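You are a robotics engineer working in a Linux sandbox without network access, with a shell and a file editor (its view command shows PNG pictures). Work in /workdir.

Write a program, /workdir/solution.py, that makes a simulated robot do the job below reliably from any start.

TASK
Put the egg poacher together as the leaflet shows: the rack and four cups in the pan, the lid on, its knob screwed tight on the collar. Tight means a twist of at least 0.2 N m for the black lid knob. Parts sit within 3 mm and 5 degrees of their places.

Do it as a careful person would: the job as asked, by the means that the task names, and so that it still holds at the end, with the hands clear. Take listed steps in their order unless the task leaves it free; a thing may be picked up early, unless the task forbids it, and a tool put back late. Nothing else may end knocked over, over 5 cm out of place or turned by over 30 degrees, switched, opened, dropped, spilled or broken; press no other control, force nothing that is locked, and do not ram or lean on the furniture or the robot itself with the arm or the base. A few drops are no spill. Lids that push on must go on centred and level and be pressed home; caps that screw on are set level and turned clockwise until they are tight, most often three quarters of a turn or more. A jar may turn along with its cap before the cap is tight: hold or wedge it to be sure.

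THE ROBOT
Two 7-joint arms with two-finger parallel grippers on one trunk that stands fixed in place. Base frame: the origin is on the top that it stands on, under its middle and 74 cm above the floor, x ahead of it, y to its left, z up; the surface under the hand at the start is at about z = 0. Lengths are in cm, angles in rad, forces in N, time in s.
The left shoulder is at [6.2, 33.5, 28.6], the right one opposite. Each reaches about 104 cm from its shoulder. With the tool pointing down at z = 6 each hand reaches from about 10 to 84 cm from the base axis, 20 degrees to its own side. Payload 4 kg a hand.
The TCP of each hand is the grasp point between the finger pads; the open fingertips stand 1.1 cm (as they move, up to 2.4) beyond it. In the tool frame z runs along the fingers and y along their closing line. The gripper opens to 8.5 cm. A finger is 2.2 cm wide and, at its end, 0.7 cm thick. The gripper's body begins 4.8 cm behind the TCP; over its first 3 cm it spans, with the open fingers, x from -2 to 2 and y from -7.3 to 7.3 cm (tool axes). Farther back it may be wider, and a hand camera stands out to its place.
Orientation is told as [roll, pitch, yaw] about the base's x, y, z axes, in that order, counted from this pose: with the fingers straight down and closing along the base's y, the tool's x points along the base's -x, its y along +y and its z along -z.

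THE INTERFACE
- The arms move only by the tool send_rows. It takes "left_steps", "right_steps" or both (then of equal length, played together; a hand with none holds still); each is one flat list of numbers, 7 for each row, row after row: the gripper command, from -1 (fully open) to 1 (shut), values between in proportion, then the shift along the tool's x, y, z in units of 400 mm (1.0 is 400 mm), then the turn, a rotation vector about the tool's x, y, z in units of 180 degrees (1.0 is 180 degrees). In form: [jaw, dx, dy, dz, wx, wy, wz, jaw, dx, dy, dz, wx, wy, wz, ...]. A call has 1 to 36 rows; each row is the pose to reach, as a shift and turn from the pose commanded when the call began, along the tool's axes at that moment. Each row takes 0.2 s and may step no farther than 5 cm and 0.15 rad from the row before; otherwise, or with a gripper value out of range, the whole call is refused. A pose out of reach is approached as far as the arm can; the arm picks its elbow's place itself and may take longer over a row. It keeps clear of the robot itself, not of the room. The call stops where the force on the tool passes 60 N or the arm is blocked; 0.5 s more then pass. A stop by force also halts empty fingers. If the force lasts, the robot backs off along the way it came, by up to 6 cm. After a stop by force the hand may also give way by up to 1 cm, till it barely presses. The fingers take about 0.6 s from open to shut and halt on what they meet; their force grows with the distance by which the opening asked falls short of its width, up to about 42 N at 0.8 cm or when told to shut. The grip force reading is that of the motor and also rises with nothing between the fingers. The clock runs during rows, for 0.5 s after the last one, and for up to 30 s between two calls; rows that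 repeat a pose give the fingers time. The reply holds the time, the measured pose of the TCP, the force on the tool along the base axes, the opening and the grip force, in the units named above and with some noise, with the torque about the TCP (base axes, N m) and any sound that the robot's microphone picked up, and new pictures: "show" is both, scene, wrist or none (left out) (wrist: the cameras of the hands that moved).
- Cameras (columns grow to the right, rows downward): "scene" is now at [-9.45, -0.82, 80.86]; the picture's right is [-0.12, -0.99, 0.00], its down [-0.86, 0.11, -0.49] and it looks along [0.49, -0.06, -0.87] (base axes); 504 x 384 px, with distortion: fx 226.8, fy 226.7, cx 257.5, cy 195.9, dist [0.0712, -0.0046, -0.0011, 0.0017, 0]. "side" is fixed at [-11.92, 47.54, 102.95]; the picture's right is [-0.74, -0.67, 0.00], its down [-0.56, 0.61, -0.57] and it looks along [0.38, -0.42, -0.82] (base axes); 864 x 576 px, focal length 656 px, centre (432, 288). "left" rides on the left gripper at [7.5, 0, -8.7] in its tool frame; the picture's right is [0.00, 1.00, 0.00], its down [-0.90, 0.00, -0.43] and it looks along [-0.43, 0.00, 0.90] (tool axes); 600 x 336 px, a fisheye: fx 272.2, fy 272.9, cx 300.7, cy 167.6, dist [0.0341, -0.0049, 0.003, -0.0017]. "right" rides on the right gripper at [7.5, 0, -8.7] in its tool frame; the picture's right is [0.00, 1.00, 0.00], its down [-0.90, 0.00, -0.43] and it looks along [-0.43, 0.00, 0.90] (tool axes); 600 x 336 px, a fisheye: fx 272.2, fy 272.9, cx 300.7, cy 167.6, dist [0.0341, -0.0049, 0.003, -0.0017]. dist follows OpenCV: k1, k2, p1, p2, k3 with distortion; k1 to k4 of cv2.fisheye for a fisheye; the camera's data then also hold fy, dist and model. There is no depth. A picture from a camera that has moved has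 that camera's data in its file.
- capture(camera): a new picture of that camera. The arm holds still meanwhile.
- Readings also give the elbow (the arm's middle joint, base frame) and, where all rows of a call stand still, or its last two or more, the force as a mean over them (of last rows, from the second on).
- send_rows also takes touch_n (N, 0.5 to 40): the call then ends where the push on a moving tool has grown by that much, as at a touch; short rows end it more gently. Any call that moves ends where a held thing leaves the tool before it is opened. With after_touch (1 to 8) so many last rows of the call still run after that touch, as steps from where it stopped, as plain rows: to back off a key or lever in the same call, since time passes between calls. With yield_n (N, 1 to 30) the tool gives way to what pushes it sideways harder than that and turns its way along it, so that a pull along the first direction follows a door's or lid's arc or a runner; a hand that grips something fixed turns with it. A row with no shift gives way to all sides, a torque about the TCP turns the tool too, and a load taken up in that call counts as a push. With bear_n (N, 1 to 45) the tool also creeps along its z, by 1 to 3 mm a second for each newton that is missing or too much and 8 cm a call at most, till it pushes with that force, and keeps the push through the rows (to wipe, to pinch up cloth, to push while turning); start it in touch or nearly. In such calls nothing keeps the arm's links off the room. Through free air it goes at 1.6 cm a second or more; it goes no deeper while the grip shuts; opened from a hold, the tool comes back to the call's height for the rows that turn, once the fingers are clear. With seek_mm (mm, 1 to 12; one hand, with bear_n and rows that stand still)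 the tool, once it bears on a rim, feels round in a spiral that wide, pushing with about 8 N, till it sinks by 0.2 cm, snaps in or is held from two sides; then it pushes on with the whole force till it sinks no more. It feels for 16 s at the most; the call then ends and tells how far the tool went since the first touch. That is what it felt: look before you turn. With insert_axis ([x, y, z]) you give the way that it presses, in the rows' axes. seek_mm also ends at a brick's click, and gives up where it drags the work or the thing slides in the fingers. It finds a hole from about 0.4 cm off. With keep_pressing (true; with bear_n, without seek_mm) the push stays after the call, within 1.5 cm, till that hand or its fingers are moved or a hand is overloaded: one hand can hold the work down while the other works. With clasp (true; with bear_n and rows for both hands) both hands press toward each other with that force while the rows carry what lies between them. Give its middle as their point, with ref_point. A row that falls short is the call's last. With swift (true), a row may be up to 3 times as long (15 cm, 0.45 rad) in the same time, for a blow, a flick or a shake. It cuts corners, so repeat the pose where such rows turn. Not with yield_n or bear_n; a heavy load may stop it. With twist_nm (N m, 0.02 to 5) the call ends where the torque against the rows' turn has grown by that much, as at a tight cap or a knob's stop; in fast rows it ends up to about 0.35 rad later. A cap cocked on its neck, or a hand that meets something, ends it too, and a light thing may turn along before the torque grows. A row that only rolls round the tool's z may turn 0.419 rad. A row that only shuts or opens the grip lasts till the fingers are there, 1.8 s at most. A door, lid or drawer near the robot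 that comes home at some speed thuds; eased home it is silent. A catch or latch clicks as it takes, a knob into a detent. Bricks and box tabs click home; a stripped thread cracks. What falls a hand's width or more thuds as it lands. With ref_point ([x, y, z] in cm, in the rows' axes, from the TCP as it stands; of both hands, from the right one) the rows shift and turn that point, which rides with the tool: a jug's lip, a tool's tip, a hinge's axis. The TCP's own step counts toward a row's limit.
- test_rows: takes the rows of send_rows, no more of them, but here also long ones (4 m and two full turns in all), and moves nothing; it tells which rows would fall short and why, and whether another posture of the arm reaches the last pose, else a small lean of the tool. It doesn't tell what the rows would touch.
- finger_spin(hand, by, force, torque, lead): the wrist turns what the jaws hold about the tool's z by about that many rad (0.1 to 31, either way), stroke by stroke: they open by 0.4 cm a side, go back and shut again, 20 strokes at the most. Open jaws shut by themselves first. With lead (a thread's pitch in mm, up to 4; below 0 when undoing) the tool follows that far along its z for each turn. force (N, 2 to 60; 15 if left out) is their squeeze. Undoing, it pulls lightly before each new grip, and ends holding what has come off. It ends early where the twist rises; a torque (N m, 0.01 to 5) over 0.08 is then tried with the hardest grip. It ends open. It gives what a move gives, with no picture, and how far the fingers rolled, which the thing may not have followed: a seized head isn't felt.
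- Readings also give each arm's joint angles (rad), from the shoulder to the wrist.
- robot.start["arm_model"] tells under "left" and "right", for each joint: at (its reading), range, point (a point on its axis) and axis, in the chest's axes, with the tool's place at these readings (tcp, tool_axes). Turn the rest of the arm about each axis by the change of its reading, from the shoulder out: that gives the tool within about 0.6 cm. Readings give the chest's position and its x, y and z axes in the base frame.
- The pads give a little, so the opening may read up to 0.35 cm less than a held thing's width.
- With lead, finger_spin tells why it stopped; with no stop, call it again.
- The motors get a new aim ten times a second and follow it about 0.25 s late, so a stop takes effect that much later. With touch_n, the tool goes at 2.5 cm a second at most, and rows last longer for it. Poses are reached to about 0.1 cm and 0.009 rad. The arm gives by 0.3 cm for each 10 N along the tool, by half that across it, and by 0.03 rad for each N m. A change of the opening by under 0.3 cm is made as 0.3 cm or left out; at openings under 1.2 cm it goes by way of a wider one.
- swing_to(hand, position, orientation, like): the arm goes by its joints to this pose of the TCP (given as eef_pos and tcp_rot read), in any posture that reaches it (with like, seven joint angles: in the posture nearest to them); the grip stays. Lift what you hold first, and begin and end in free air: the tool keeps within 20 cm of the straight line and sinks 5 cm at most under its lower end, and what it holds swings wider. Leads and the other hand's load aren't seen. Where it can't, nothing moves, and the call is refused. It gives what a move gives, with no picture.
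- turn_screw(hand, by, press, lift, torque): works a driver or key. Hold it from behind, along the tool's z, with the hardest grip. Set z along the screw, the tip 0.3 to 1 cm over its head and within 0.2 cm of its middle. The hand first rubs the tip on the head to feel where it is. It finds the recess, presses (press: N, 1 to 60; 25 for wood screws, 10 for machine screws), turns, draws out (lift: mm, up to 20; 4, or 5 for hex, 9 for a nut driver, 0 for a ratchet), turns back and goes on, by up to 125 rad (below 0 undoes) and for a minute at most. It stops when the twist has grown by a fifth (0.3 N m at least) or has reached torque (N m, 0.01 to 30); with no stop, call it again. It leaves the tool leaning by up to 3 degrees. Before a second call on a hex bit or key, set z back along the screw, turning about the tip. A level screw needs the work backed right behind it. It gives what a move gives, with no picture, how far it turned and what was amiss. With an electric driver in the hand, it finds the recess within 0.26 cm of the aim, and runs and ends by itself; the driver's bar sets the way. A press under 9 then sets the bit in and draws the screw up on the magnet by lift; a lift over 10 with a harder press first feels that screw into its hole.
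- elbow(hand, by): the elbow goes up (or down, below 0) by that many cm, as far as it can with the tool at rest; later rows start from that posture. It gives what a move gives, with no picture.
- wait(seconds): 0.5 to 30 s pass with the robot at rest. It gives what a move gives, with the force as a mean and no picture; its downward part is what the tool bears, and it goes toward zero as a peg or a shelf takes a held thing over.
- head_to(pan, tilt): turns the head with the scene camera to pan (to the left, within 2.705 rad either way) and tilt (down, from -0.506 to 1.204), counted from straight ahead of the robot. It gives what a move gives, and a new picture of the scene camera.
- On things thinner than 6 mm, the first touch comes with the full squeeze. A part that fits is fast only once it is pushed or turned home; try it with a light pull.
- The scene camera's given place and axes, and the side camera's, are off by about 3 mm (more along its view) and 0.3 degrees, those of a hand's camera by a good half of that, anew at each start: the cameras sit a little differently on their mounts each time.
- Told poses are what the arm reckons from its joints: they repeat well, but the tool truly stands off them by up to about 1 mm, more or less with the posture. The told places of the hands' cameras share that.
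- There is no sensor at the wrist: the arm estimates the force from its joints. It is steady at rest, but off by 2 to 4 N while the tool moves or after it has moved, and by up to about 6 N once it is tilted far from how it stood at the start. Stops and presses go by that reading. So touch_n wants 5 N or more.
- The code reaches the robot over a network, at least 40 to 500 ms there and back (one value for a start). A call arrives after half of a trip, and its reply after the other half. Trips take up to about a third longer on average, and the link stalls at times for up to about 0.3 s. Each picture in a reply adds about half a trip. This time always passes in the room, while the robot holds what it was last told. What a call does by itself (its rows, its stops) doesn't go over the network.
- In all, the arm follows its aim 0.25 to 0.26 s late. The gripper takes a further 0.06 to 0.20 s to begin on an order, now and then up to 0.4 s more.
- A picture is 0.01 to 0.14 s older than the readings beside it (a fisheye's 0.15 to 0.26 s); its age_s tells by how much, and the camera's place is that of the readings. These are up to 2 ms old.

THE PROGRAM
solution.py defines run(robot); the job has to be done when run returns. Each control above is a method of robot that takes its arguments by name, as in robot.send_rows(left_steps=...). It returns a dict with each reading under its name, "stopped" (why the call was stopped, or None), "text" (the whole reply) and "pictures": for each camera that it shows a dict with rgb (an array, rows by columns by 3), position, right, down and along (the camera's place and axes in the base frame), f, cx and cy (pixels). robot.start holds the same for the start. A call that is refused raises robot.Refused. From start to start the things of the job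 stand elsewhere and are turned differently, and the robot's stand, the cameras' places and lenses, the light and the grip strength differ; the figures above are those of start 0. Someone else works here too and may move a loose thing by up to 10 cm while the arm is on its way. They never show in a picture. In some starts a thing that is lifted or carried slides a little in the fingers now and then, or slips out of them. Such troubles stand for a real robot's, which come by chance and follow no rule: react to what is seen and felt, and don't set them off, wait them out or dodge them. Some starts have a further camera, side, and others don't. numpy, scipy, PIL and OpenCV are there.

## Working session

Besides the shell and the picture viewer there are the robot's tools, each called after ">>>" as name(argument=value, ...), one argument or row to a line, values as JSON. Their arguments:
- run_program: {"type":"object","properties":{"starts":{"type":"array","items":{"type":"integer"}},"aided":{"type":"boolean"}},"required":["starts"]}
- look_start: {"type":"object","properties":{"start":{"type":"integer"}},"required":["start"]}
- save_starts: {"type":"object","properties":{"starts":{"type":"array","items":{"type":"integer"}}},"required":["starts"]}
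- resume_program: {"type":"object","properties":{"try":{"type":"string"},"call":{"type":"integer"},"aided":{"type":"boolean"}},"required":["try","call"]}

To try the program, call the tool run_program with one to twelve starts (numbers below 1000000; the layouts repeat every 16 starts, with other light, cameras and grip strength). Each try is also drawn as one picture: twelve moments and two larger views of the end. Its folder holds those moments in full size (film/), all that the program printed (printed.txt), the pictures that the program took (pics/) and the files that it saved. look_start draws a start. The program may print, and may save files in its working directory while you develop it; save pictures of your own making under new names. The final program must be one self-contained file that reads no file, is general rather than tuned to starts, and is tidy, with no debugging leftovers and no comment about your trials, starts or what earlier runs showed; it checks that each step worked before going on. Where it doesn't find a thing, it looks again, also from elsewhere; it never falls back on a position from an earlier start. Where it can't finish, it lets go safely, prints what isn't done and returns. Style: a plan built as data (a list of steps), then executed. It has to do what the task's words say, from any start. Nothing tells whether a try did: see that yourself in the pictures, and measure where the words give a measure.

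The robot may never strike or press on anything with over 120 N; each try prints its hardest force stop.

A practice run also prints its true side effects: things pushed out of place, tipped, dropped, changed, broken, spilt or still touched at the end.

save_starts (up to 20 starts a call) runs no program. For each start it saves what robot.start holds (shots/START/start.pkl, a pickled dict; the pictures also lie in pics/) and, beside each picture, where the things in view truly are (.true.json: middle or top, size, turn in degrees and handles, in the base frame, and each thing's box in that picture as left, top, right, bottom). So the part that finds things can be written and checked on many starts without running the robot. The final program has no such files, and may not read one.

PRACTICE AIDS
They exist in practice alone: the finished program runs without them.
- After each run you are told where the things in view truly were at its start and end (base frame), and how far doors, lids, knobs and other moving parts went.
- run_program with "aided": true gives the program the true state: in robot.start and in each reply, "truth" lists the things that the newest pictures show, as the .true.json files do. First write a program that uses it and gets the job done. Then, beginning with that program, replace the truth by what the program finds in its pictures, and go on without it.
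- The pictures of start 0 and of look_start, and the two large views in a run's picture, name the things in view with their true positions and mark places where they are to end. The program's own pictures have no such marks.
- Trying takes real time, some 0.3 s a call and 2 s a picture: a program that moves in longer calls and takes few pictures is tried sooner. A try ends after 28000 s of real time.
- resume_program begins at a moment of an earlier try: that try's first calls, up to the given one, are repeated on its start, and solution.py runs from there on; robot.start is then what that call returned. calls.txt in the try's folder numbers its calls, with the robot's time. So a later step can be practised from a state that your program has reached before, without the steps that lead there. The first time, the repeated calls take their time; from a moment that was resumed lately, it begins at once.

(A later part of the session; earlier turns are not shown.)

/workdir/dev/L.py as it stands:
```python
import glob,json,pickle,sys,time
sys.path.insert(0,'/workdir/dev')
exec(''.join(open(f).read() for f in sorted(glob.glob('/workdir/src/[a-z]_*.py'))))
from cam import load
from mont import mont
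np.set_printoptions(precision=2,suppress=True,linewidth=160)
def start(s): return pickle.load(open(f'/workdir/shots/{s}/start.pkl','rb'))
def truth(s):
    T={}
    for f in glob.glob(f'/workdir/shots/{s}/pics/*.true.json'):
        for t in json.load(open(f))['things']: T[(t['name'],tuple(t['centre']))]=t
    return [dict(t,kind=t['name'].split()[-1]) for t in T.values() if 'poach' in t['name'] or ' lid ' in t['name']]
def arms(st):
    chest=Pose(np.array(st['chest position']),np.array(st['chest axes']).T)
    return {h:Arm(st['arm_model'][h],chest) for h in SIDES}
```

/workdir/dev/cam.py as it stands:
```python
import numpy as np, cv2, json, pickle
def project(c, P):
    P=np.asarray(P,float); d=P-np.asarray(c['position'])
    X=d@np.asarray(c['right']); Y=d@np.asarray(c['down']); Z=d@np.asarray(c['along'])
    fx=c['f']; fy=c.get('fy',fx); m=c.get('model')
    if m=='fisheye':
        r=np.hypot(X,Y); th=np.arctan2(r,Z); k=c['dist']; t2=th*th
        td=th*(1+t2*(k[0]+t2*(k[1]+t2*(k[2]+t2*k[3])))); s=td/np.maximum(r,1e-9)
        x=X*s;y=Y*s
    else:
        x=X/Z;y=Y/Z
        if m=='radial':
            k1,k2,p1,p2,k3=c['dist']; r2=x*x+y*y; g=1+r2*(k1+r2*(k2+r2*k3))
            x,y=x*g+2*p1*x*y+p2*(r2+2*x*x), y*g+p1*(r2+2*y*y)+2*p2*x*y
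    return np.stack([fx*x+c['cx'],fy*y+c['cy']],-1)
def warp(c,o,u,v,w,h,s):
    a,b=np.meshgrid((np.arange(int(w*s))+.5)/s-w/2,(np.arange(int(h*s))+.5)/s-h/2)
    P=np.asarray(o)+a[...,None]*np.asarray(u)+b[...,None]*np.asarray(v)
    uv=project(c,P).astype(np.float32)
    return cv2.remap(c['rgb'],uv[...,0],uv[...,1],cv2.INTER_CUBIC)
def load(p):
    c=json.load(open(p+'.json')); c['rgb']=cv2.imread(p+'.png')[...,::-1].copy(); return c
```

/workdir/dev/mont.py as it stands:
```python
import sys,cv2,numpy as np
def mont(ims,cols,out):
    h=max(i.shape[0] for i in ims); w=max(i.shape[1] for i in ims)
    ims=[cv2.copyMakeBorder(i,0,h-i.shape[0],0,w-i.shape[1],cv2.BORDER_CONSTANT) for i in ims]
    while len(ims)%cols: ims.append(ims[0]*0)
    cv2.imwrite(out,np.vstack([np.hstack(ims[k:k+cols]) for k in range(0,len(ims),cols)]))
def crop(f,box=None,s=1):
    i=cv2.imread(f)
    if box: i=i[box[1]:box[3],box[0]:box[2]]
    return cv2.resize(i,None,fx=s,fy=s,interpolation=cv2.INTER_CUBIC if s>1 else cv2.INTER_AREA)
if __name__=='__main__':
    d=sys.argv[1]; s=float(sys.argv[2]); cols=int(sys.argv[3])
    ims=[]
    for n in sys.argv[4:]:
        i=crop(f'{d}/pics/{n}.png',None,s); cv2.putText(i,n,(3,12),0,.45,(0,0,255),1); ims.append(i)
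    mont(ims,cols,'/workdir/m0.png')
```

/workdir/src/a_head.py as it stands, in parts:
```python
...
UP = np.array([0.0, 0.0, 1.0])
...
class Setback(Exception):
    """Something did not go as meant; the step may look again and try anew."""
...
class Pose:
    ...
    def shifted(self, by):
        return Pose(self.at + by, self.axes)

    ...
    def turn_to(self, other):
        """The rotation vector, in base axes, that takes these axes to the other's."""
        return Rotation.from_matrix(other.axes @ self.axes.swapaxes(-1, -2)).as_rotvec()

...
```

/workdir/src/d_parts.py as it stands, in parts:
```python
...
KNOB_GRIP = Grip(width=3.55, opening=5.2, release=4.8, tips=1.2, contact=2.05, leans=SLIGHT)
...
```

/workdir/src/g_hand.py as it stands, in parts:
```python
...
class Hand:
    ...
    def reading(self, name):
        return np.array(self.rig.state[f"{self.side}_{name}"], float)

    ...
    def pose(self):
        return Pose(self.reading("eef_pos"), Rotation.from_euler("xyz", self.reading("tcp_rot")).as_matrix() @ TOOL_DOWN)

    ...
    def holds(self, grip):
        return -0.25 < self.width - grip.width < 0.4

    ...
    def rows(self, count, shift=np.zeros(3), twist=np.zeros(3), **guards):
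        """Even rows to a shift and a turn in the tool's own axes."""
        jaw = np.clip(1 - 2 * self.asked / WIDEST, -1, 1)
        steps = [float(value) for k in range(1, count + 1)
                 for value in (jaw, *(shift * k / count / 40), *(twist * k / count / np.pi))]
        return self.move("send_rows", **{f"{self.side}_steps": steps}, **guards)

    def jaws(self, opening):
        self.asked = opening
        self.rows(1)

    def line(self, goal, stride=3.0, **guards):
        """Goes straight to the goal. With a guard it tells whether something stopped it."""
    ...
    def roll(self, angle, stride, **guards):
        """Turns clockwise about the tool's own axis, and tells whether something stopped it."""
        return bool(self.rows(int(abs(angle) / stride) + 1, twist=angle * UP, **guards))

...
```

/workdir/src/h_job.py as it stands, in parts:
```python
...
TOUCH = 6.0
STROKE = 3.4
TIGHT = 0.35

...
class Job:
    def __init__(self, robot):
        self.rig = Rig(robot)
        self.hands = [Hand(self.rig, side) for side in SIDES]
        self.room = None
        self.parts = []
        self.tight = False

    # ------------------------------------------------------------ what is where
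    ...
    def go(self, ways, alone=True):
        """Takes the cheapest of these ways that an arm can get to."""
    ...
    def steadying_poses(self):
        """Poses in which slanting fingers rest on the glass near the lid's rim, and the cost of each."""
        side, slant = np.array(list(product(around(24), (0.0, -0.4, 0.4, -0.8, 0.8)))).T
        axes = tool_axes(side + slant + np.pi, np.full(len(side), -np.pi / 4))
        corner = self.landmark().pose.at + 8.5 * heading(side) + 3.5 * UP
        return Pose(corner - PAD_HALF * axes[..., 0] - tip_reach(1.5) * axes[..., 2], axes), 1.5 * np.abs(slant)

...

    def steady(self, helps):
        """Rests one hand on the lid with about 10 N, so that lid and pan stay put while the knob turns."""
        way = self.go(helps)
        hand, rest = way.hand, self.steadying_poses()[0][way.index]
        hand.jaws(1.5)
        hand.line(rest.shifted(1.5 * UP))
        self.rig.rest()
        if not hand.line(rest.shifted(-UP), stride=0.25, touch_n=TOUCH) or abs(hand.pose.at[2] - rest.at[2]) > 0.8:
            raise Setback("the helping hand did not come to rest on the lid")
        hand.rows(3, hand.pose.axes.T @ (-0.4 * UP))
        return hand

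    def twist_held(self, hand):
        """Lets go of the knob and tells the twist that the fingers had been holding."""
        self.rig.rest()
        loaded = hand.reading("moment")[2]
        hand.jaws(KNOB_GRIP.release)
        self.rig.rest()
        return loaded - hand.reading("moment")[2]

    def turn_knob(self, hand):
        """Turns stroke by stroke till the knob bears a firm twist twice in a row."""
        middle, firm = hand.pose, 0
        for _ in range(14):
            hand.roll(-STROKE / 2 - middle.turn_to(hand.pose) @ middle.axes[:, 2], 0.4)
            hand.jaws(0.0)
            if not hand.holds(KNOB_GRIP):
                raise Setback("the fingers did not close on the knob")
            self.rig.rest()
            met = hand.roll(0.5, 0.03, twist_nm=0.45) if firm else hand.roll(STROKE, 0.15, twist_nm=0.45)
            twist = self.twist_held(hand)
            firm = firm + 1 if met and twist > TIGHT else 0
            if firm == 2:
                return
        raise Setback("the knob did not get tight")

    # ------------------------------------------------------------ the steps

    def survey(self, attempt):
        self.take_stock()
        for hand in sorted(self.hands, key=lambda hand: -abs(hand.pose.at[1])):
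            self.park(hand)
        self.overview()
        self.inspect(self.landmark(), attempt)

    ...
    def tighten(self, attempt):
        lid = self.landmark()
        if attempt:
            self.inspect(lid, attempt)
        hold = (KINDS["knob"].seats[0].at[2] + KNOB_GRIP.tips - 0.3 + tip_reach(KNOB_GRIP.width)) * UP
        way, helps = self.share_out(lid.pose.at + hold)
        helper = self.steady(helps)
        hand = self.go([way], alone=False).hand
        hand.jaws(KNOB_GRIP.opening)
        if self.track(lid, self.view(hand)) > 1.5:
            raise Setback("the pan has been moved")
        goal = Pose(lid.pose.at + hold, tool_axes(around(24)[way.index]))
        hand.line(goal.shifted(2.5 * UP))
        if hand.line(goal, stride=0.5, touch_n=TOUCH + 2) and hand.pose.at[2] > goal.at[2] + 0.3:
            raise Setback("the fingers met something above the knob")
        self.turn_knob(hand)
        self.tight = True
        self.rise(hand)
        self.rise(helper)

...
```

```bash
cd /workdir
awk '/===== put the lid/{f=1} /===== put the collar/{f=0} f' runs/011_start6/log.txt | cut -c1-200 | sed 's/(right hand)//' | sed -n '4,22p;32,48p'; awk '/===== set cup 2/{f=1} /===== set cup 3/{f=0} f' runs/011_start6/log.txt | cut -c1-170 | sed 's/(left hand)//' | sed -n '8,24p'; grep -E "gauge|confirm" runs/011_start0/log.txt | cut -c1-100
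```

```text
   track lid [36.3, -37.3, 3.3] 167.0 0 moved 0.0
217 308.9 swing r 0.03  [36.31, -37.25, 17.65] [0.0, 0.004, 2.913] w 1.29 0.1 F [0.5, -0.9, 0.1] Mz 0.05  
218 309.9 send_ r 1  [36.31, -37.28, 17.68] [0.0, 0.002, 2.913] w 2.81 0.1 F [-0.4, 0.5, -1.5] Mz 0.07  
219 311.0 send_ r 3  [36.26, -37.31, 11.36] [0.001, 0.0, 2.913] w 2.81 0.1 F [-0.5, -1.9, 1.3] Mz -0.02  
   track lid [36.3, -37.3, 3.3] 167.0 0 moved 0.0
222 312.9 send_ r 1  [36.35, -37.31, 10.38] [0.003, -0.007, 2.922] w 2.81 0.1 F [0.6, 0.1, 0.0] Mz -0.06  
223 314.8 send_ r 7 {'touch_n': 8.0} [36.26, -37.22, 7.1] [0.002, 0.0, 2.913] w 2.81 0.0 F [0.4, -0.3, -0.1] Mz 0.14  
224 315.9 send_ r 1  [36.24, -37.3, 7.11] [-0.005, -0.002, 2.913] w 0.55 25.0 F [-1.6, -0.8, -0.6] Mz -0.01  
225 317.1 send_ r 3  [36.31, -37.25, 9.1] [-0.007, 0.0, 2.913] w 0.55 25.3 F [1.2, -0.7, -5.2] Mz -0.14  
   gauge lid true-believed [-0.09  0.04  0.06] 0.0 tilt 0
228 319.5 send_ r 3  [36.27, -37.3, 17.84] [-0.007, 0.002, 2.913] w 0.0 21.0 F [0.0, -0.7, -2.2] Mz 0.06  {'heard': 'thud'}
!!!!! SETBACK the lid slipped out of the fingers
229 320.2 swing r 1.17  [36.21, -37.28, 17.67] [-0.007, 0.0, 2.913] w 0.0 20.6 F [0.8, 0.0, -0.3] Mz 0.14 stopped : the held thing left the tool; the commanded pose is now the measured 
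!!!!! SETBACK the right arm did not arrive (stopped : the held thing left the tool; the commanded pose is now the measured one)
230 323.8 swing r 0.01  [30.28, -32.84, 67.35] [-0.003, 0.642, -3.14] w 0.0 21.0 F [1.0, -1.4, -1.7] Mz -0.06  
231 326.7 swing l 0.03  [35.34, 1.47, 24.83] [0.0, 0.002, 1.569] w 1.29 0.1 F [-0.4, 1.0, -0.1] Mz 0.04  
   track pan [35.4, 4.4, 2.8] -90.0 0 moved 0.0
234 330.9 swing l 0.01  [30.32, 32.86, 67.4] [0.003, 0.644, 3.14] w 1.29 0.0 F [1.1, -0.4, -0.6] Mz 0.06  
235 334.1 swing r 0.02  [37.69, -39.79, 25.32] [0.0, -0.002, 2.094] w 0.0 21.3 F [0.7, -0.6, 0.6] Mz -0.1  
   gauge lid true-believed [ 0.02 -0.02 -0.07] 0.0 tilt 0
249 348.7 send_ r 3  [36.29, -37.21, 17.76] [0.0, -0.002, 2.385] w 0.55 24.7 F [0.5, -0.2, -3.7] Mz -0.09  
250 352.1 swing r 0.01  [35.29, 4.44, 18.33] [0.003, -0.004, 3.137] w 0.55 24.2 F [1.7, -0.2, -5.0] Mz -0.08  
251 353.0 send_ r 2  [35.36, 4.4, 15.29] [0.002, -0.002, 3.137] w 0.55 25.2 F [-0.4, 0.2, -3.5] Mz 0.15  
   gauge lid true-believed [-0.02  0.02  0.15] 0.0 tilt 0
   track pan [35.4, 4.4, 2.8] -90.0 0 moved 0.0
254 354.9 send_ r 1  [35.35, 4.39, 15.32] [0.002, -0.004, 3.137] w 0.55 24.5 F [-0.3, 0.2, -3.5] Mz 0.15  
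256 359.9 send_ r 17 {'touch_n': 6.0} [35.46, 4.44, 12.01] [0.002, -0.002, 3.137] w 0.55 24.9 F [0.4, -1.0, -2.4] Mz -0.03 stopped in row 17 : the force on the tool changed by as much as w
257 360.8 send_ r 1  [35.36, 4.45, 12.05] [0.002, -0.002, 3.137] w 2.18 0.1 F [0.9, -0.7, -0.6] Mz -0.08  
258 361.9 send_ r 3  [35.41, 4.4, 14.32] [0.0, -0.002, 3.136] w 2.18 0.2 F [0.6, -1.2, -2.4] Mz -0.1  
259 362.9 send_ r 2  [35.41, 4.44, 17.84] [0.0, -0.002, 3.136] w 2.18 0.1 F [0.9, -0.4, -0.6] Mz -0.18  
   track lid [35.5, 4.5, 8.2] -150.0 0 moved 0.05
   confirm lid [0.   0.   0.05] 0.0 tilt 0
91 133.9 send_ r 1  [19.07, 9.91, 8.57] [0.001, -0.001, -1.223] w 2.18 0.1 F [-0.7, -0.1, 0.4] Mz -0.03  
92 135.5 send_ r 5 {'touch_n': 8.0} [19.08, 10.04, 6.09] [0.001, -0.001, -1.223] w 2.18 0.1 F [1.0, -0.5, 0.2] Mz 0.11  
93 136.6 send_ r 1  [19.03, 10.02, 6.1] [-0.007, 0.002, -1.224] w 0.44 22.9 F [0.2, -0.9, -0.7] Mz 0.11  
94 137.8 send_ r 3  [19.01, 9.97, 8.09] [-0.005, 0.002, -1.224] w 0.44 22.5 F [-1.0, -0.3, -1.2] Mz -0.02  
   gauge cup true-believed [ 0.01 -0.05  0.02] 0.0 tilt 0
97 140.2 send_ r 4  [19.01, 9.95, 17.35] [-0.007, 0.002, -1.223] w 0.44 22.9 F [-1.0, 0.6, -2.5] Mz 0.02  
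98 142.6 swing r 0.01  [41.44, -1.49, 17.19] [-0.01, 0.004, -2.355] w 0.44 22.2 F [0.1, 2.3, -0.8] Mz 0.06  
99 143.5 send_ r 2  [41.46, -1.59, 14.19] [-0.009, 0.002, -2.362] w 0.44 23.0 F [0.2, -0.1, 0.6] Mz -0.02  
   gauge cup true-believed [-0.08  0.02 -0.25] 0.3 tilt 0
   track pan [35.4, 4.4, 2.8] -90.0 0 moved 0.0
102 145.4 send_ r 1  [41.51, -1.49, 14.2] [-0.009, 0.002, -2.362] w 0.44 22.2 F [-0.6, 0.1, -0.5] Mz -0.07  
104 152.1 send_ r 26 {'touch_n': 6.0} [41.5, -1.54, 8.43] [-0.009, 0.002, -2.362] w 0.44 23.2 F [0.2, 0.6, 2.2] Mz -0.08 stopped in row 26 (right hand): the force on the 
105 153.1 send_ r 1  [41.5, -1.54, 8.42] [-0.009, 0.002, -2.362] w 1.29 0.1 F [0.5, 0.8, 1.6] Mz -0.07  
106 154.0 send_ r 2  [41.52, -1.54, 9.84] [-0.009, 0.002, -2.362] w 1.29 0.1 F [-0.8, -0.5, -3.0] Mz -0.26  
107 155.0 send_ r 2  [41.52, -1.53, 13.74] [-0.009, 0.004, -2.362] w 1.29 0.2 F [0.8, -0.3, -2.3] Mz -0.16  
   track pan [35.4, 4.4, 2.8] -90.0 0 moved 0.0
   confirm cup [ 0.05 -0.05 -0.  ] 0.0 tilt 0
   gauge rack true-believed [ 0.03 -0.03  0.08] 0.0 tilt 0
   gauge rack true-believed [ 0.05  0.02 -0.05] 0.0 tilt 0
   confirm rack [-0.01 -0.09  0.  ] -0.1 tilt 0
   gauge cup true-believed [-0.07  0.11 -0.  ] -0.0 tilt 0
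   gauge cup true-believed [ 0.03 -0.08 -0.03] -0.2 tilt 0
   confirm cup [ 0.03 -0.02  0.  ] -0.0 tilt 0
   gauge cup true-believed [-0.03  0.01  0.02] -0.1 tilt 0
   gauge cup true-believed [-0.12  0.05  0.02] 0.9 tilt 0
   confirm cup [ 0.   -0.06  0.  ] -0.1 tilt 0
   gauge cup true-believed [ 0.04 -0.05 -0.03] 0.0 tilt 0
   gauge cup true-believed [-0.07 -0.01  0.01] -0.1 tilt 0
   confirm cup [0.04 0.05 0.  ] 0.5 tilt 0
   gauge cup true-believed [ 0.    0.08 -0.03] 0.0 tilt 0
   gauge cup true-believed [0.   0.02 0.03] -0.4 tilt 0
   confirm cup [ 0.02 -0.08  0.  ] 0.0 tilt 0
   gauge lid true-believed [-0.   -0.01  0.06] 0.0 tilt 0
   gauge lid true-believed [-0.03  0.01 -0.03] 0.0 tilt 0
   confirm lid [0.   0.   0.05] 0.0 tilt 0
   gauge collar true-believed [-0.01  0.02 -0.07] 0.0 tilt 0
   gauge collar true-believed [ 0.08 -0.02  0.03] 0.0 tilt 0
   confirm collar [-0.02 -0.04  0.05] 0.0 tilt 0
   gauge knob true-believed [-0.09 -0.05 -0.03] 0.0 tilt 0
   gauge knob true-believed [0.   0.07 0.04] 0.0 tilt 0
   confirm knob [-0.    0.04  0.  ] 0.0 tilt 0
```

```bash
cd /workdir; grep -h swing runs/011_start*/log.txt | awk '{print $5}' | sort -n | tail -5 | tr '\n' ' '; grep -h touch_n runs/011_start*/log.txt | cut -c1-175 | sed 's/send_//; s/stopped in row/STOP/; s/(.* hand).*//' | head -40; grep -n "===== screw" -B3 runs/011_start0/log.txt | cut -c1-100; sed -n '236,240p' runs/011_start0/calls.txt
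```

```text
0.06 0.07 0.09 0.15 1.17 22 42.3  l 7 {'touch_n': 8.0} [46.27, 29.88, 3.51] [0.004, 0.0, -2.201] w 3.84 0.0 F [-0.2, -0.8, -0.6] Mz 0.07  
35 60.3  l 11 {'touch_n': 6.0} [38.77, -15.39, 7.88] [0.003, 0.003, 3.124] w 1.6 41.7 F [-1.2, -0.6, -0.6] Mz -0.11 STOP 11 
50 81.5  l 6 {'touch_n': 8.0} [42.42, 7.43, 6.03] [0.0, 0.009, 1.955] w 2.16 0.0 F [-1.6, -0.9, 0.1] Mz -0.02  
62 102.1  l 27 {'touch_n': 6.0} [44.66, -21.57, 8.14] [-0.002, 0.007, 0.77] w 0.44 38.9 F [-0.1, -0.6, -0.7] Mz 0.05 STOP 27 
77 122.4  l 5 {'touch_n': 8.0} [10.15, -14.43, 6.04] [-0.005, 0.002, 0.358] w 2.2 0.0 F [-1.3, -0.9, -0.3] Mz -0.03  
90 145.8  l 27 {'touch_n': 6.0} [32.91, -21.34, 8.16] [-0.005, 0.002, 2.333] w 0.44 38.2 F [-0.7, -0.6, -0.2] Mz -0.05 STOP 27 
107 174.6  r 5 {'touch_n': 8.0} [20.69, 26.74, 6.12] [0.005, 0.005, 2.374] w 2.16 0.1 F [1.0, -1.1, 1.2] Mz 0.02  
119 194.3  r 27 {'touch_n': 6.0} [44.86, -9.53, 8.22] [0.009, 0.002, 2.349] w 0.44 38.5 F [-1.6, -0.3, 0.8] Mz -0.05 STOP 27 
134 213.6  r 5 {'touch_n': 8.0} [11.76, 12.39, 6.15] [-0.002, -0.005, 2.967] w 2.2 0.1 F [-1.3, -0.1, 1.0] Mz 0.07  
146 236.3  r 27 {'touch_n': 6.0} [32.97, -9.41, 8.25] [-0.005, -0.009, -2.367] w 0.44 38.4 F [-1.6, -1.4, 1.5] Mz -0.16 STOP 27 
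161 256.7  r 7 {'touch_n': 8.0} [52.17, -46.87, 7.09] [-0.002, -0.005, 2.377] w 2.8 0.1 F [-0.5, -0.2, 1.8] Mz -0.02  
174 275.5  r 16 {'touch_n': 6.0} [38.87, -15.37, 12.01] [-0.005, -0.005, 3.12] w 0.56 40.1 F [-0.6, -1.0, -2.9] Mz 0.0 STOP 16 
192 301.9  l 5 {'touch_n': 8.0} [16.53, -29.95, 2.52] [-0.002, -0.306, 2.97] w 5.6 0.0 F [-0.8, 0.3, 0.3] Mz -0.02  
204 318.9  l 15 {'touch_n': 6.0} [38.87, -15.32, 11.83] [0.0, -0.305, 3.119] w 4.16 42.2 F [-1.3, 0.0, 1.6] Mz 0.19 STOP 15 
220 340.5  l 7 {'touch_n': 8.0} [29.72, -38.14, 3.52] [0.007, 0.15, 2.11] w 5.24 0.1 F [-1.3, 0.1, -1.0] Mz -0.22  
232 357.3  l 10 {'touch_n': 6.0} [38.79, -15.27, 14.18] [0.012, 0.153, 2.853] w 3.56 41.8 F [-0.9, -1.0, 0.0] Mz 0.02 STOP 10 
242 376.4  l 11 {'touch_n': 6.0} [29.74, -13.01, 10.88] [0.0, -0.787, -0.265] w 1.52 0.1 F [-1.2, 0.9, -1.2] Mz -0.39 STOP 10 
249 387.4  r 5 {'touch_n': 8.0} [38.9, -15.41, 13.79] [0.0, -0.004, -2.874] w 5.2 0.1 F [-1.2, -1.3, 1.1] Mz 0.0  
358 659.7  l 11 {'touch_n': 6.0} [29.56, -15.48, 10.88] [-0.005, -0.778, 0.002] w 1.52 0.1 F [-2.3, 0.8, -0.7] Mz -0.28 STOP 9 
365 670.7  r 6 {'touch_n': 8.0} [39.03, -15.42, 13.74] [0.0, -0.005, -2.359] w 5.24 0.1 F [-0.8, -1.1, 0.6] Mz 0.05  
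478 951.3  l 11 {'touch_n': 6.0} [29.92, -13.07, 10.86] [0.0, -0.787, -0.262] w 1.52 0.0 F [-2.8, 1.0, 1.1] Mz -0.56 STOP 10 
485 962.1  r 6 {'touch_n': 8.0} [39.13, -15.44, 13.73] [-0.004, 0.0, -3.14] w 5.24 0.0 F [-0.6, -1.4, 1.3] Mz -0.03  
35 61.6  l 7 {'touch_n': 8.0} [45.92, 38.69, 3.39] [0.002, -0.002, -1.182] w 3.85 0.1 F [0.6, 0.0, -1.5] Mz 0.04  
48 77.4  l 12 {'touch_n': 6.0} [35.37, 4.47, 7.81] [0.002, -0.002, -3.133] w 1.59 25.8 F [0.9, 1.3, -0.8] Mz 0.12 STOP 12 
65 101.0  r 5 {'touch_n': 8.0} [25.68, 23.99, 6.07] [0.003, 0.001, -1.729] w 2.26 0.1 F [0.4, 0.3, -0.1] Mz -0.07  
77 119.9  r 27 {'touch_n': 6.0} [41.32, 10.36, 8.18] [-0.002, 0.0, -0.782] w 0.44 22.6 F [1.4, -0.4, 0.7] Mz -0.11 STOP 27 
92 135.5  r 5 {'touch_n': 8.0} [19.08, 10.04, 6.09] [0.001, -0.001, -1.223] w 2.18 0.1 F [1.0, -0.5, 0.2] Mz 0.11  
104 152.1  r 26 {'touch_n': 6.0} [41.5, -1.54, 8.43] [-0.009, 0.002, -2.362] w 0.44 23.2 F [0.2, 0.6, 2.2] Mz -0.08 STOP 26 
119 169.9  r 10 {'touch_n': 8.0} [20.08, 37.86, 3.29] [-0.003, 0.3, -0.738] w 8.51 0.1 F [0.6, -0.7, 1.6] Mz -0.05  
126 179.7  r 17 {'touch_n': 10.0} [39.08, 29.92, 5.84] [-0.004, 0.297, -1.066] w 6.88 7.0 F [0.3, -1.1, 2.0] Mz -0.22  
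129 184.6  r 13 {'touch_n': 6.0} [39.03, 30.03, 3.12] [0.004, 0.304, -1.068] w 6.88 7.5 F [0.3, -1.8, 6.7] Mz 0.09  
142 199.6  r 5 {'touch_n': 8.0} [35.87, 30.09, 6.07] [0.003, 0.004, -1.564] w 2.15 0.0 F [0.9, -0.1, 0.9] Mz 0.05  
154 217.5  r 27 {'touch_n': 6.0} [29.5, 10.31, 8.16] [0.002, 0.004, -2.367] w 0.44 23.1 F [0.4, -0.6, 0.2] Mz -0.08 STOP 27 
172 243.5  l 10 {'touch_n': 8.0} [9.72, -18.92, 2.99] [0.0, -0.003, -3.086] w 8.51 0.1 F [-0.2, 0.5, -1.0] Mz -0.02  
179 256.4  l 17 {'touch_n': 10.0} [38.89, 30.01, 5.6] [-0.002, -0.003, -1.583] w 6.85 7.1 F [1.5, 0.1, -0.9] Mz 0.07  
182 261.3  l 13 {'touch_n': 6.0} [39.01, 30.02, 2.57] [0.004, -0.004, -1.576] w 6.85 7.1 F [1.1, 1.8, 3.5] Mz -0.01  
195 275.6  l 5 {'touch_n': 8.0} [42.09, 28.79, 6.08] [-0.002, 0.005, -1.971] w 2.15 0.1 F [0.4, 0.8, 0.4] Mz 0.1  
207 294.1  l 28 {'touch_n': 6.0} [29.52, -1.52, 8.2] [-0.002, 0.01, 2.354] w 0.44 23.3 F [0.3, 0.2, 0.8] Mz 0.11 STOP 27 
223 314.8  r 7 {'touch_n': 8.0} [36.26, -37.22, 7.1] [0.002, 0.0, 2.913] w 2.81 0.0 F [0.4, -0.3, -0.1] Mz 0.14  
244 344.1  r 7 {'touch_n': 8.0} [36.3, -37.26, 7.12] [0.0, 0.0, 2.388] w 2.81 0.1 F [-0.6, -0.4, -0.5] Mz 0.07  
206-235 361.1 send_ l 2  [38.82, -15.22, 19.65] [0.012, 0.153, 2.855] w 4.8 0.0 F [-1.5, 0.8, -1.3] 
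207-   track lid [38.9, -15.4, 8.2] -31.0 0 moved 0.1
208-   confirm knob [-0.    0.04  0.  ] 0.0 tilt 0
209:===== screw the knob tight 362.3
236 362.3 s wait
237 362.7 s capture
238 369.8 s swing_to
239 371.1 s send_rows
240 372.4 s send_rows
```

```bash
cd /workdir; python3 - <<'E'
s=open('src/h_job.py').read()
a=s.index('    def steady(self, helps):'); b=s.index('    # ------------------------------------------------------------ the steps')
s=s[:a]+'''    def steady(self, helps):
        """Rests one hand on the lid; gives that hand and its upward force reading in free air."""
        way = self.go(helps)
        hand, rest = way.hand, self.steadying_poses()[0][way.index]
        hand.jaws(1.5)
        hand.line(rest.shifted(1.5 * UP))
        self.rig.rest()
        free = hand.reading("wrist_force")[2]
        if not hand.line(rest.shifted(-UP), stride=0.25, touch_n=TOUCH) or abs(hand.pose.at[2] - rest.at[2]) > 0.8:
            raise Setback("the helping hand did not come to rest on the lid")
        return hand, free

    def press(self, hand, free):
        """Holds lid and pan down. Any stop of a move takes this push away, so it is renewed as needed."""
        for _ in range(5):
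            short = HOLD_DOWN - (hand.reading("wrist_force")[2] - free)
            if short < 3:
                return
            hand.rows(3, hand.pose.axes.T @ (-min(short / 18, 0.6) * UP))
        raise Setback("the helping hand gets no hold on the lid")

    def twist(self, hand):
        self.rig.rest()
        return hand.reading("moment")[2]

    def turn_knob(self, hand, helper, free):
        """Turns stroke by stroke. The knob is tight when letting go of it relieves a firm twist."""
        middle = hand.pose
        for _ in range(12):
            self.press(helper, free)
            hand.roll(-STROKE / 2 - middle.turn_to(hand.pose) @ middle.axes[:, 2], 0.4)
            hand.jaws(0.0)
            if not hand.holds(KNOB_GRIP):
                raise Setback("the fingers did not close on the knob")
            slack = self.twist(hand)
            if hand.roll(STROKE, 0.15, twist_nm=TIGHT):
                self.press(helper, free)
                for _ in range(6):
                    hand.roll(0.04, 0.03)
                    if self.twist(hand) - slack > TIGHT + 0.1:
                        break
            held = self.twist(hand)
            hand.jaws(KNOB_GRIP.release)
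            if held - self.twist(hand) > TIGHT - 0.05:
                return
        raise Setback("the knob did not get tight")

'''+s[b:]
s=s.replace("TIGHT = 0.35","TIGHT = 0.45\nHOLD_DOWN = 15.0").replace("helper = self.steady(helps)","helper, free = self.steady(helps)").replace("""        self.turn_knob(hand)
        self.tight = True
""","""        self.turn_knob(hand, helper, free)
""").replace("        self.tight = False\n","")
s=s.replace("""        hand = self.go([way], alone=False).hand
""","""        self.press(helper, free)
        hand = self.go([way], alone=False).hand
""")
open('src/h_job.py','w').write(s)
E
cat >> dev/L.py <<'E'
def records(run):
    R=pickle.load(open(f'/workdir/runs/{run}/rec.pkl','rb'))
    for r in R: r['pic']['rgb']=cv2.imdecode(r['pic']['rgb'],1); r['run']=run
    return R
E
cd dev; cat > t3.py <<'E'
from L import *
def matc(rgb):
    s=cv2.GaussianBlur(rgb.astype('f4'),(0,0),2)[::4,::4].reshape(-1,3); s=s[s[:,2]>60]
    b=(s[:,2]-s[:,0])/(s[:,2]+s[:,0]); return np.median(s[b>np.percentile(b,85)],0)
for run in('011_start0','011_start6'):
    R=records(run)
    for cam in('left','right'):
        M=np.array([matc(r['pic']['rgb']) for r in R if r['cam']==cam]); print(run,cam,len(M),np.percentile(M[:,2],[0,20,50,80,100]),np.percentile(M[:,2]/M[:,0],[0,20,50,80,100]))
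ims=[]
for run in('011_start0','011_start6'):
    R=records(run)
    ims+=[r['pic']['rgb'][...,::-1] for r in R if r['tags']==[('overview',)] and r['cam']!='side']
mont(ims,3,'../m0.png')
E
python3 t3.py
```

```text
011_start0 left 29 [108.97 135.76 142.85 153.35 176.04] [1.23 1.23 1.24 1.24 1.25]
011_start0 right 21 [ 73.21 105.77 117.23 125.22 144.65] [1.24 1.25 1.26 1.26 1.27]
011_start6 left 34 [114.22 142.64 153.41 165.59 186.61] [1.34 1.34 1.35 1.36 1.37]
011_start6 right 32 [111.62 163.37 185.18 195.66 204.4 ] [1.35 1.36 1.36 1.36 1.37]
```

View /workdir/m0.png

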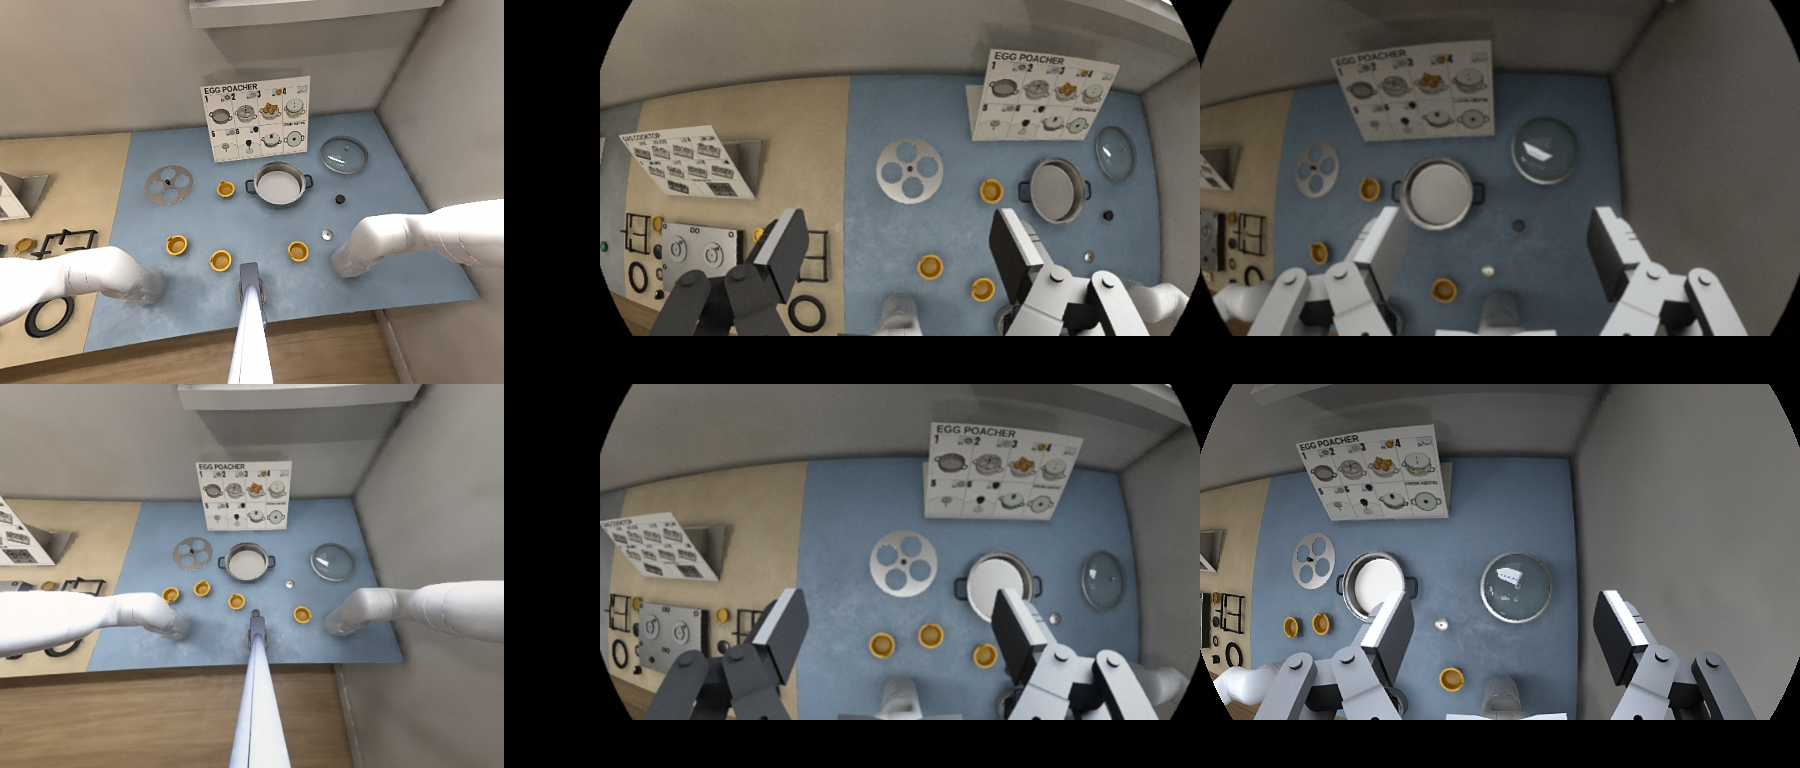

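>>> save_starts(
  starts=[16,17,18,19,20,21,22,23,24,25,26,27,28,29,30,31,32,33,34,35],
)

```text
shots/16: start.pkl, pics/000_scene.true.json, pics/000_right.true.json, pics/000_left.true.json, pics/000_side.true.json
shots/17: start.pkl, pics/000_scene.true.json, pics/000_right.true.json, pics/000_left.true.json, pics/000_side.true.json
shots/18: start.pkl, pics/000_scene.true.json, pics/000_right.true.json, pics/000_left.true.json, pics/000_side.true.json
shots/19: start.pkl, pics/000_scene.true.json, pics/000_right.true.json, pics/000_left.true.json, pics/000_side.true.json
shots/20: start.pkl, pics/000_scene.true.json, pics/000_right.true.json, pics/000_left.true.json, pics/000_side.true.json
shots/21: start.pkl, pics/000_scene.true.json, pics/000_right.true.json, pics/000_left.true.json, pics/000_side.true.json
shots/22: start.pkl, pics/000_scene.true.json, pics/000_right.true.json, pics/000_left.true.json, pics/000_side.true.json
shots/23: start.pkl, pics/000_scene.true.json, pics/000_right.true.json, pics/000_left.true.json, pics/000_side.true.json
shots/24: start.pkl, pics/000_scene.true.json, pics/000_right.true.json, pics/000_left.true.json, pics/000_side.true.json
shots/25: start.pkl, pics/000_scene.true.json, pics/000_right.true.json, pics/000_left.true.json, pics/000_side.true.json
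shots/26: start.pkl, pics/000_scene.true.json, pics/000_right.true.json, pics/000_left.true.json, pics/000_side.true.json
shots/27: start.pkl, pics/000_scene.true.json, pics/000_right.true.json, pics/000_left.true.json, pics/000_side.true.json
shots/28: start.pkl, pics/000_scene.true.json, pics/000_right.true.json, pics/000_left.true.json, pics/000_side.true.json
shots/29: start.pkl, pics/000_scene.true.json, pics/000_right.true.json, pics/000_left.true.json, pics/000_side.true.json
shots/30: start.pkl, pics/000_scene.true.json, pics/000_right.true.json, pics/000_left.true.json, pics/000_side.true.json
shots/31: start.pkl, pics/000_scene.true.json, pics/000_right.true.json, pics/000_left.true.json, pics/000_side.true.json
shots/32: start.pkl, pics/000_scene.true.json, pics/000_right.true.json, pics/000_left.true.json, pics/000_side.true.json
shots/33: start.pkl, pics/000_scene.true.json, pics/000_right.true.json, pics/000_left.true.json, pics/000_side.true.json
shots/34: start.pkl, pics/000_scene.true.json, pics/000_right.true.json, pics/000_left.true.json, pics/000_side.true.json
shots/35: start.pkl, pics/000_scene.true.json, pics/000_right.true.json, pics/000_left.true.json, pics/000_side.true.json
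```

>>> save_starts(
  starts=[36,37,38,39,40,41,42,43,44,45,46,47,48,49,50,51,52,53,54,55],
)

```text
shots/36: start.pkl, pics/000_scene.true.json, pics/000_right.true.json, pics/000_left.true.json, pics/000_side.true.json
shots/37: start.pkl, pics/000_scene.true.json, pics/000_right.true.json, pics/000_left.true.json, pics/000_side.true.json
shots/38: start.pkl, pics/000_scene.true.json, pics/000_right.true.json, pics/000_left.true.json, pics/000_side.true.json
shots/39: start.pkl, pics/000_scene.true.json, pics/000_right.true.json, pics/000_left.true.json, pics/000_side.true.json
shots/40: start.pkl, pics/000_scene.true.json, pics/000_right.true.json, pics/000_left.true.json, pics/000_side.true.json
shots/41: start.pkl, pics/000_scene.true.json, pics/000_right.true.json, pics/000_left.true.json, pics/000_side.true.json
shots/42: start.pkl, pics/000_scene.true.json, pics/000_right.true.json, pics/000_left.true.json, pics/000_side.true.json
shots/43: start.pkl, pics/000_scene.true.json, pics/000_right.true.json, pics/000_left.true.json, pics/000_side.true.json
shots/44: start.pkl, pics/000_scene.true.json, pics/000_right.true.json, pics/000_left.true.json, pics/000_side.true.json
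shots/45: start.pkl, pics/000_scene.true.json, pics/000_right.true.json, pics/000_left.true.json, pics/000_side.true.json
shots/46: start.pkl, pics/000_scene.true.json, pics/000_right.true.json, pics/000_left.true.json, pics/000_side.true.json
shots/47: start.pkl, pics/000_scene.true.json, pics/000_right.true.json, pics/000_left.true.json, pics/000_side.true.json
shots/48: start.pkl, pics/000_scene.true.json, pics/000_right.true.json, pics/000_left.true.json, pics/000_side.true.json
shots/49: start.pkl, pics/000_scene.true.json, pics/000_right.true.json, pics/000_left.true.json, pics/000_side.true.json
shots/50: start.pkl, pics/000_scene.true.json, pics/000_right.true.json, pics/000_left.true.json, pics/000_side.true.json
shots/51: start.pkl, pics/000_scene.true.json, pics/000_right.true.json, pics/000_left.true.json, pics/000_side.true.json
shots/52: start.pkl, pics/000_scene.true.json, pics/000_right.true.json, pics/000_left.true.json, pics/000_side.true.json
shots/53: start.pkl, pics/000_scene.true.json, pics/000_right.true.json, pics/000_left.true.json, pics/000_side.true.json
shots/54: start.pkl, pics/000_scene.true.json, pics/000_right.true.json, pics/000_left.true.json, pics/000_side.true.json
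shots/55: start.pkl, pics/000_scene.true.json, pics/000_right.true.json, pics/000_left.true.json, pics/000_side.true.json
```

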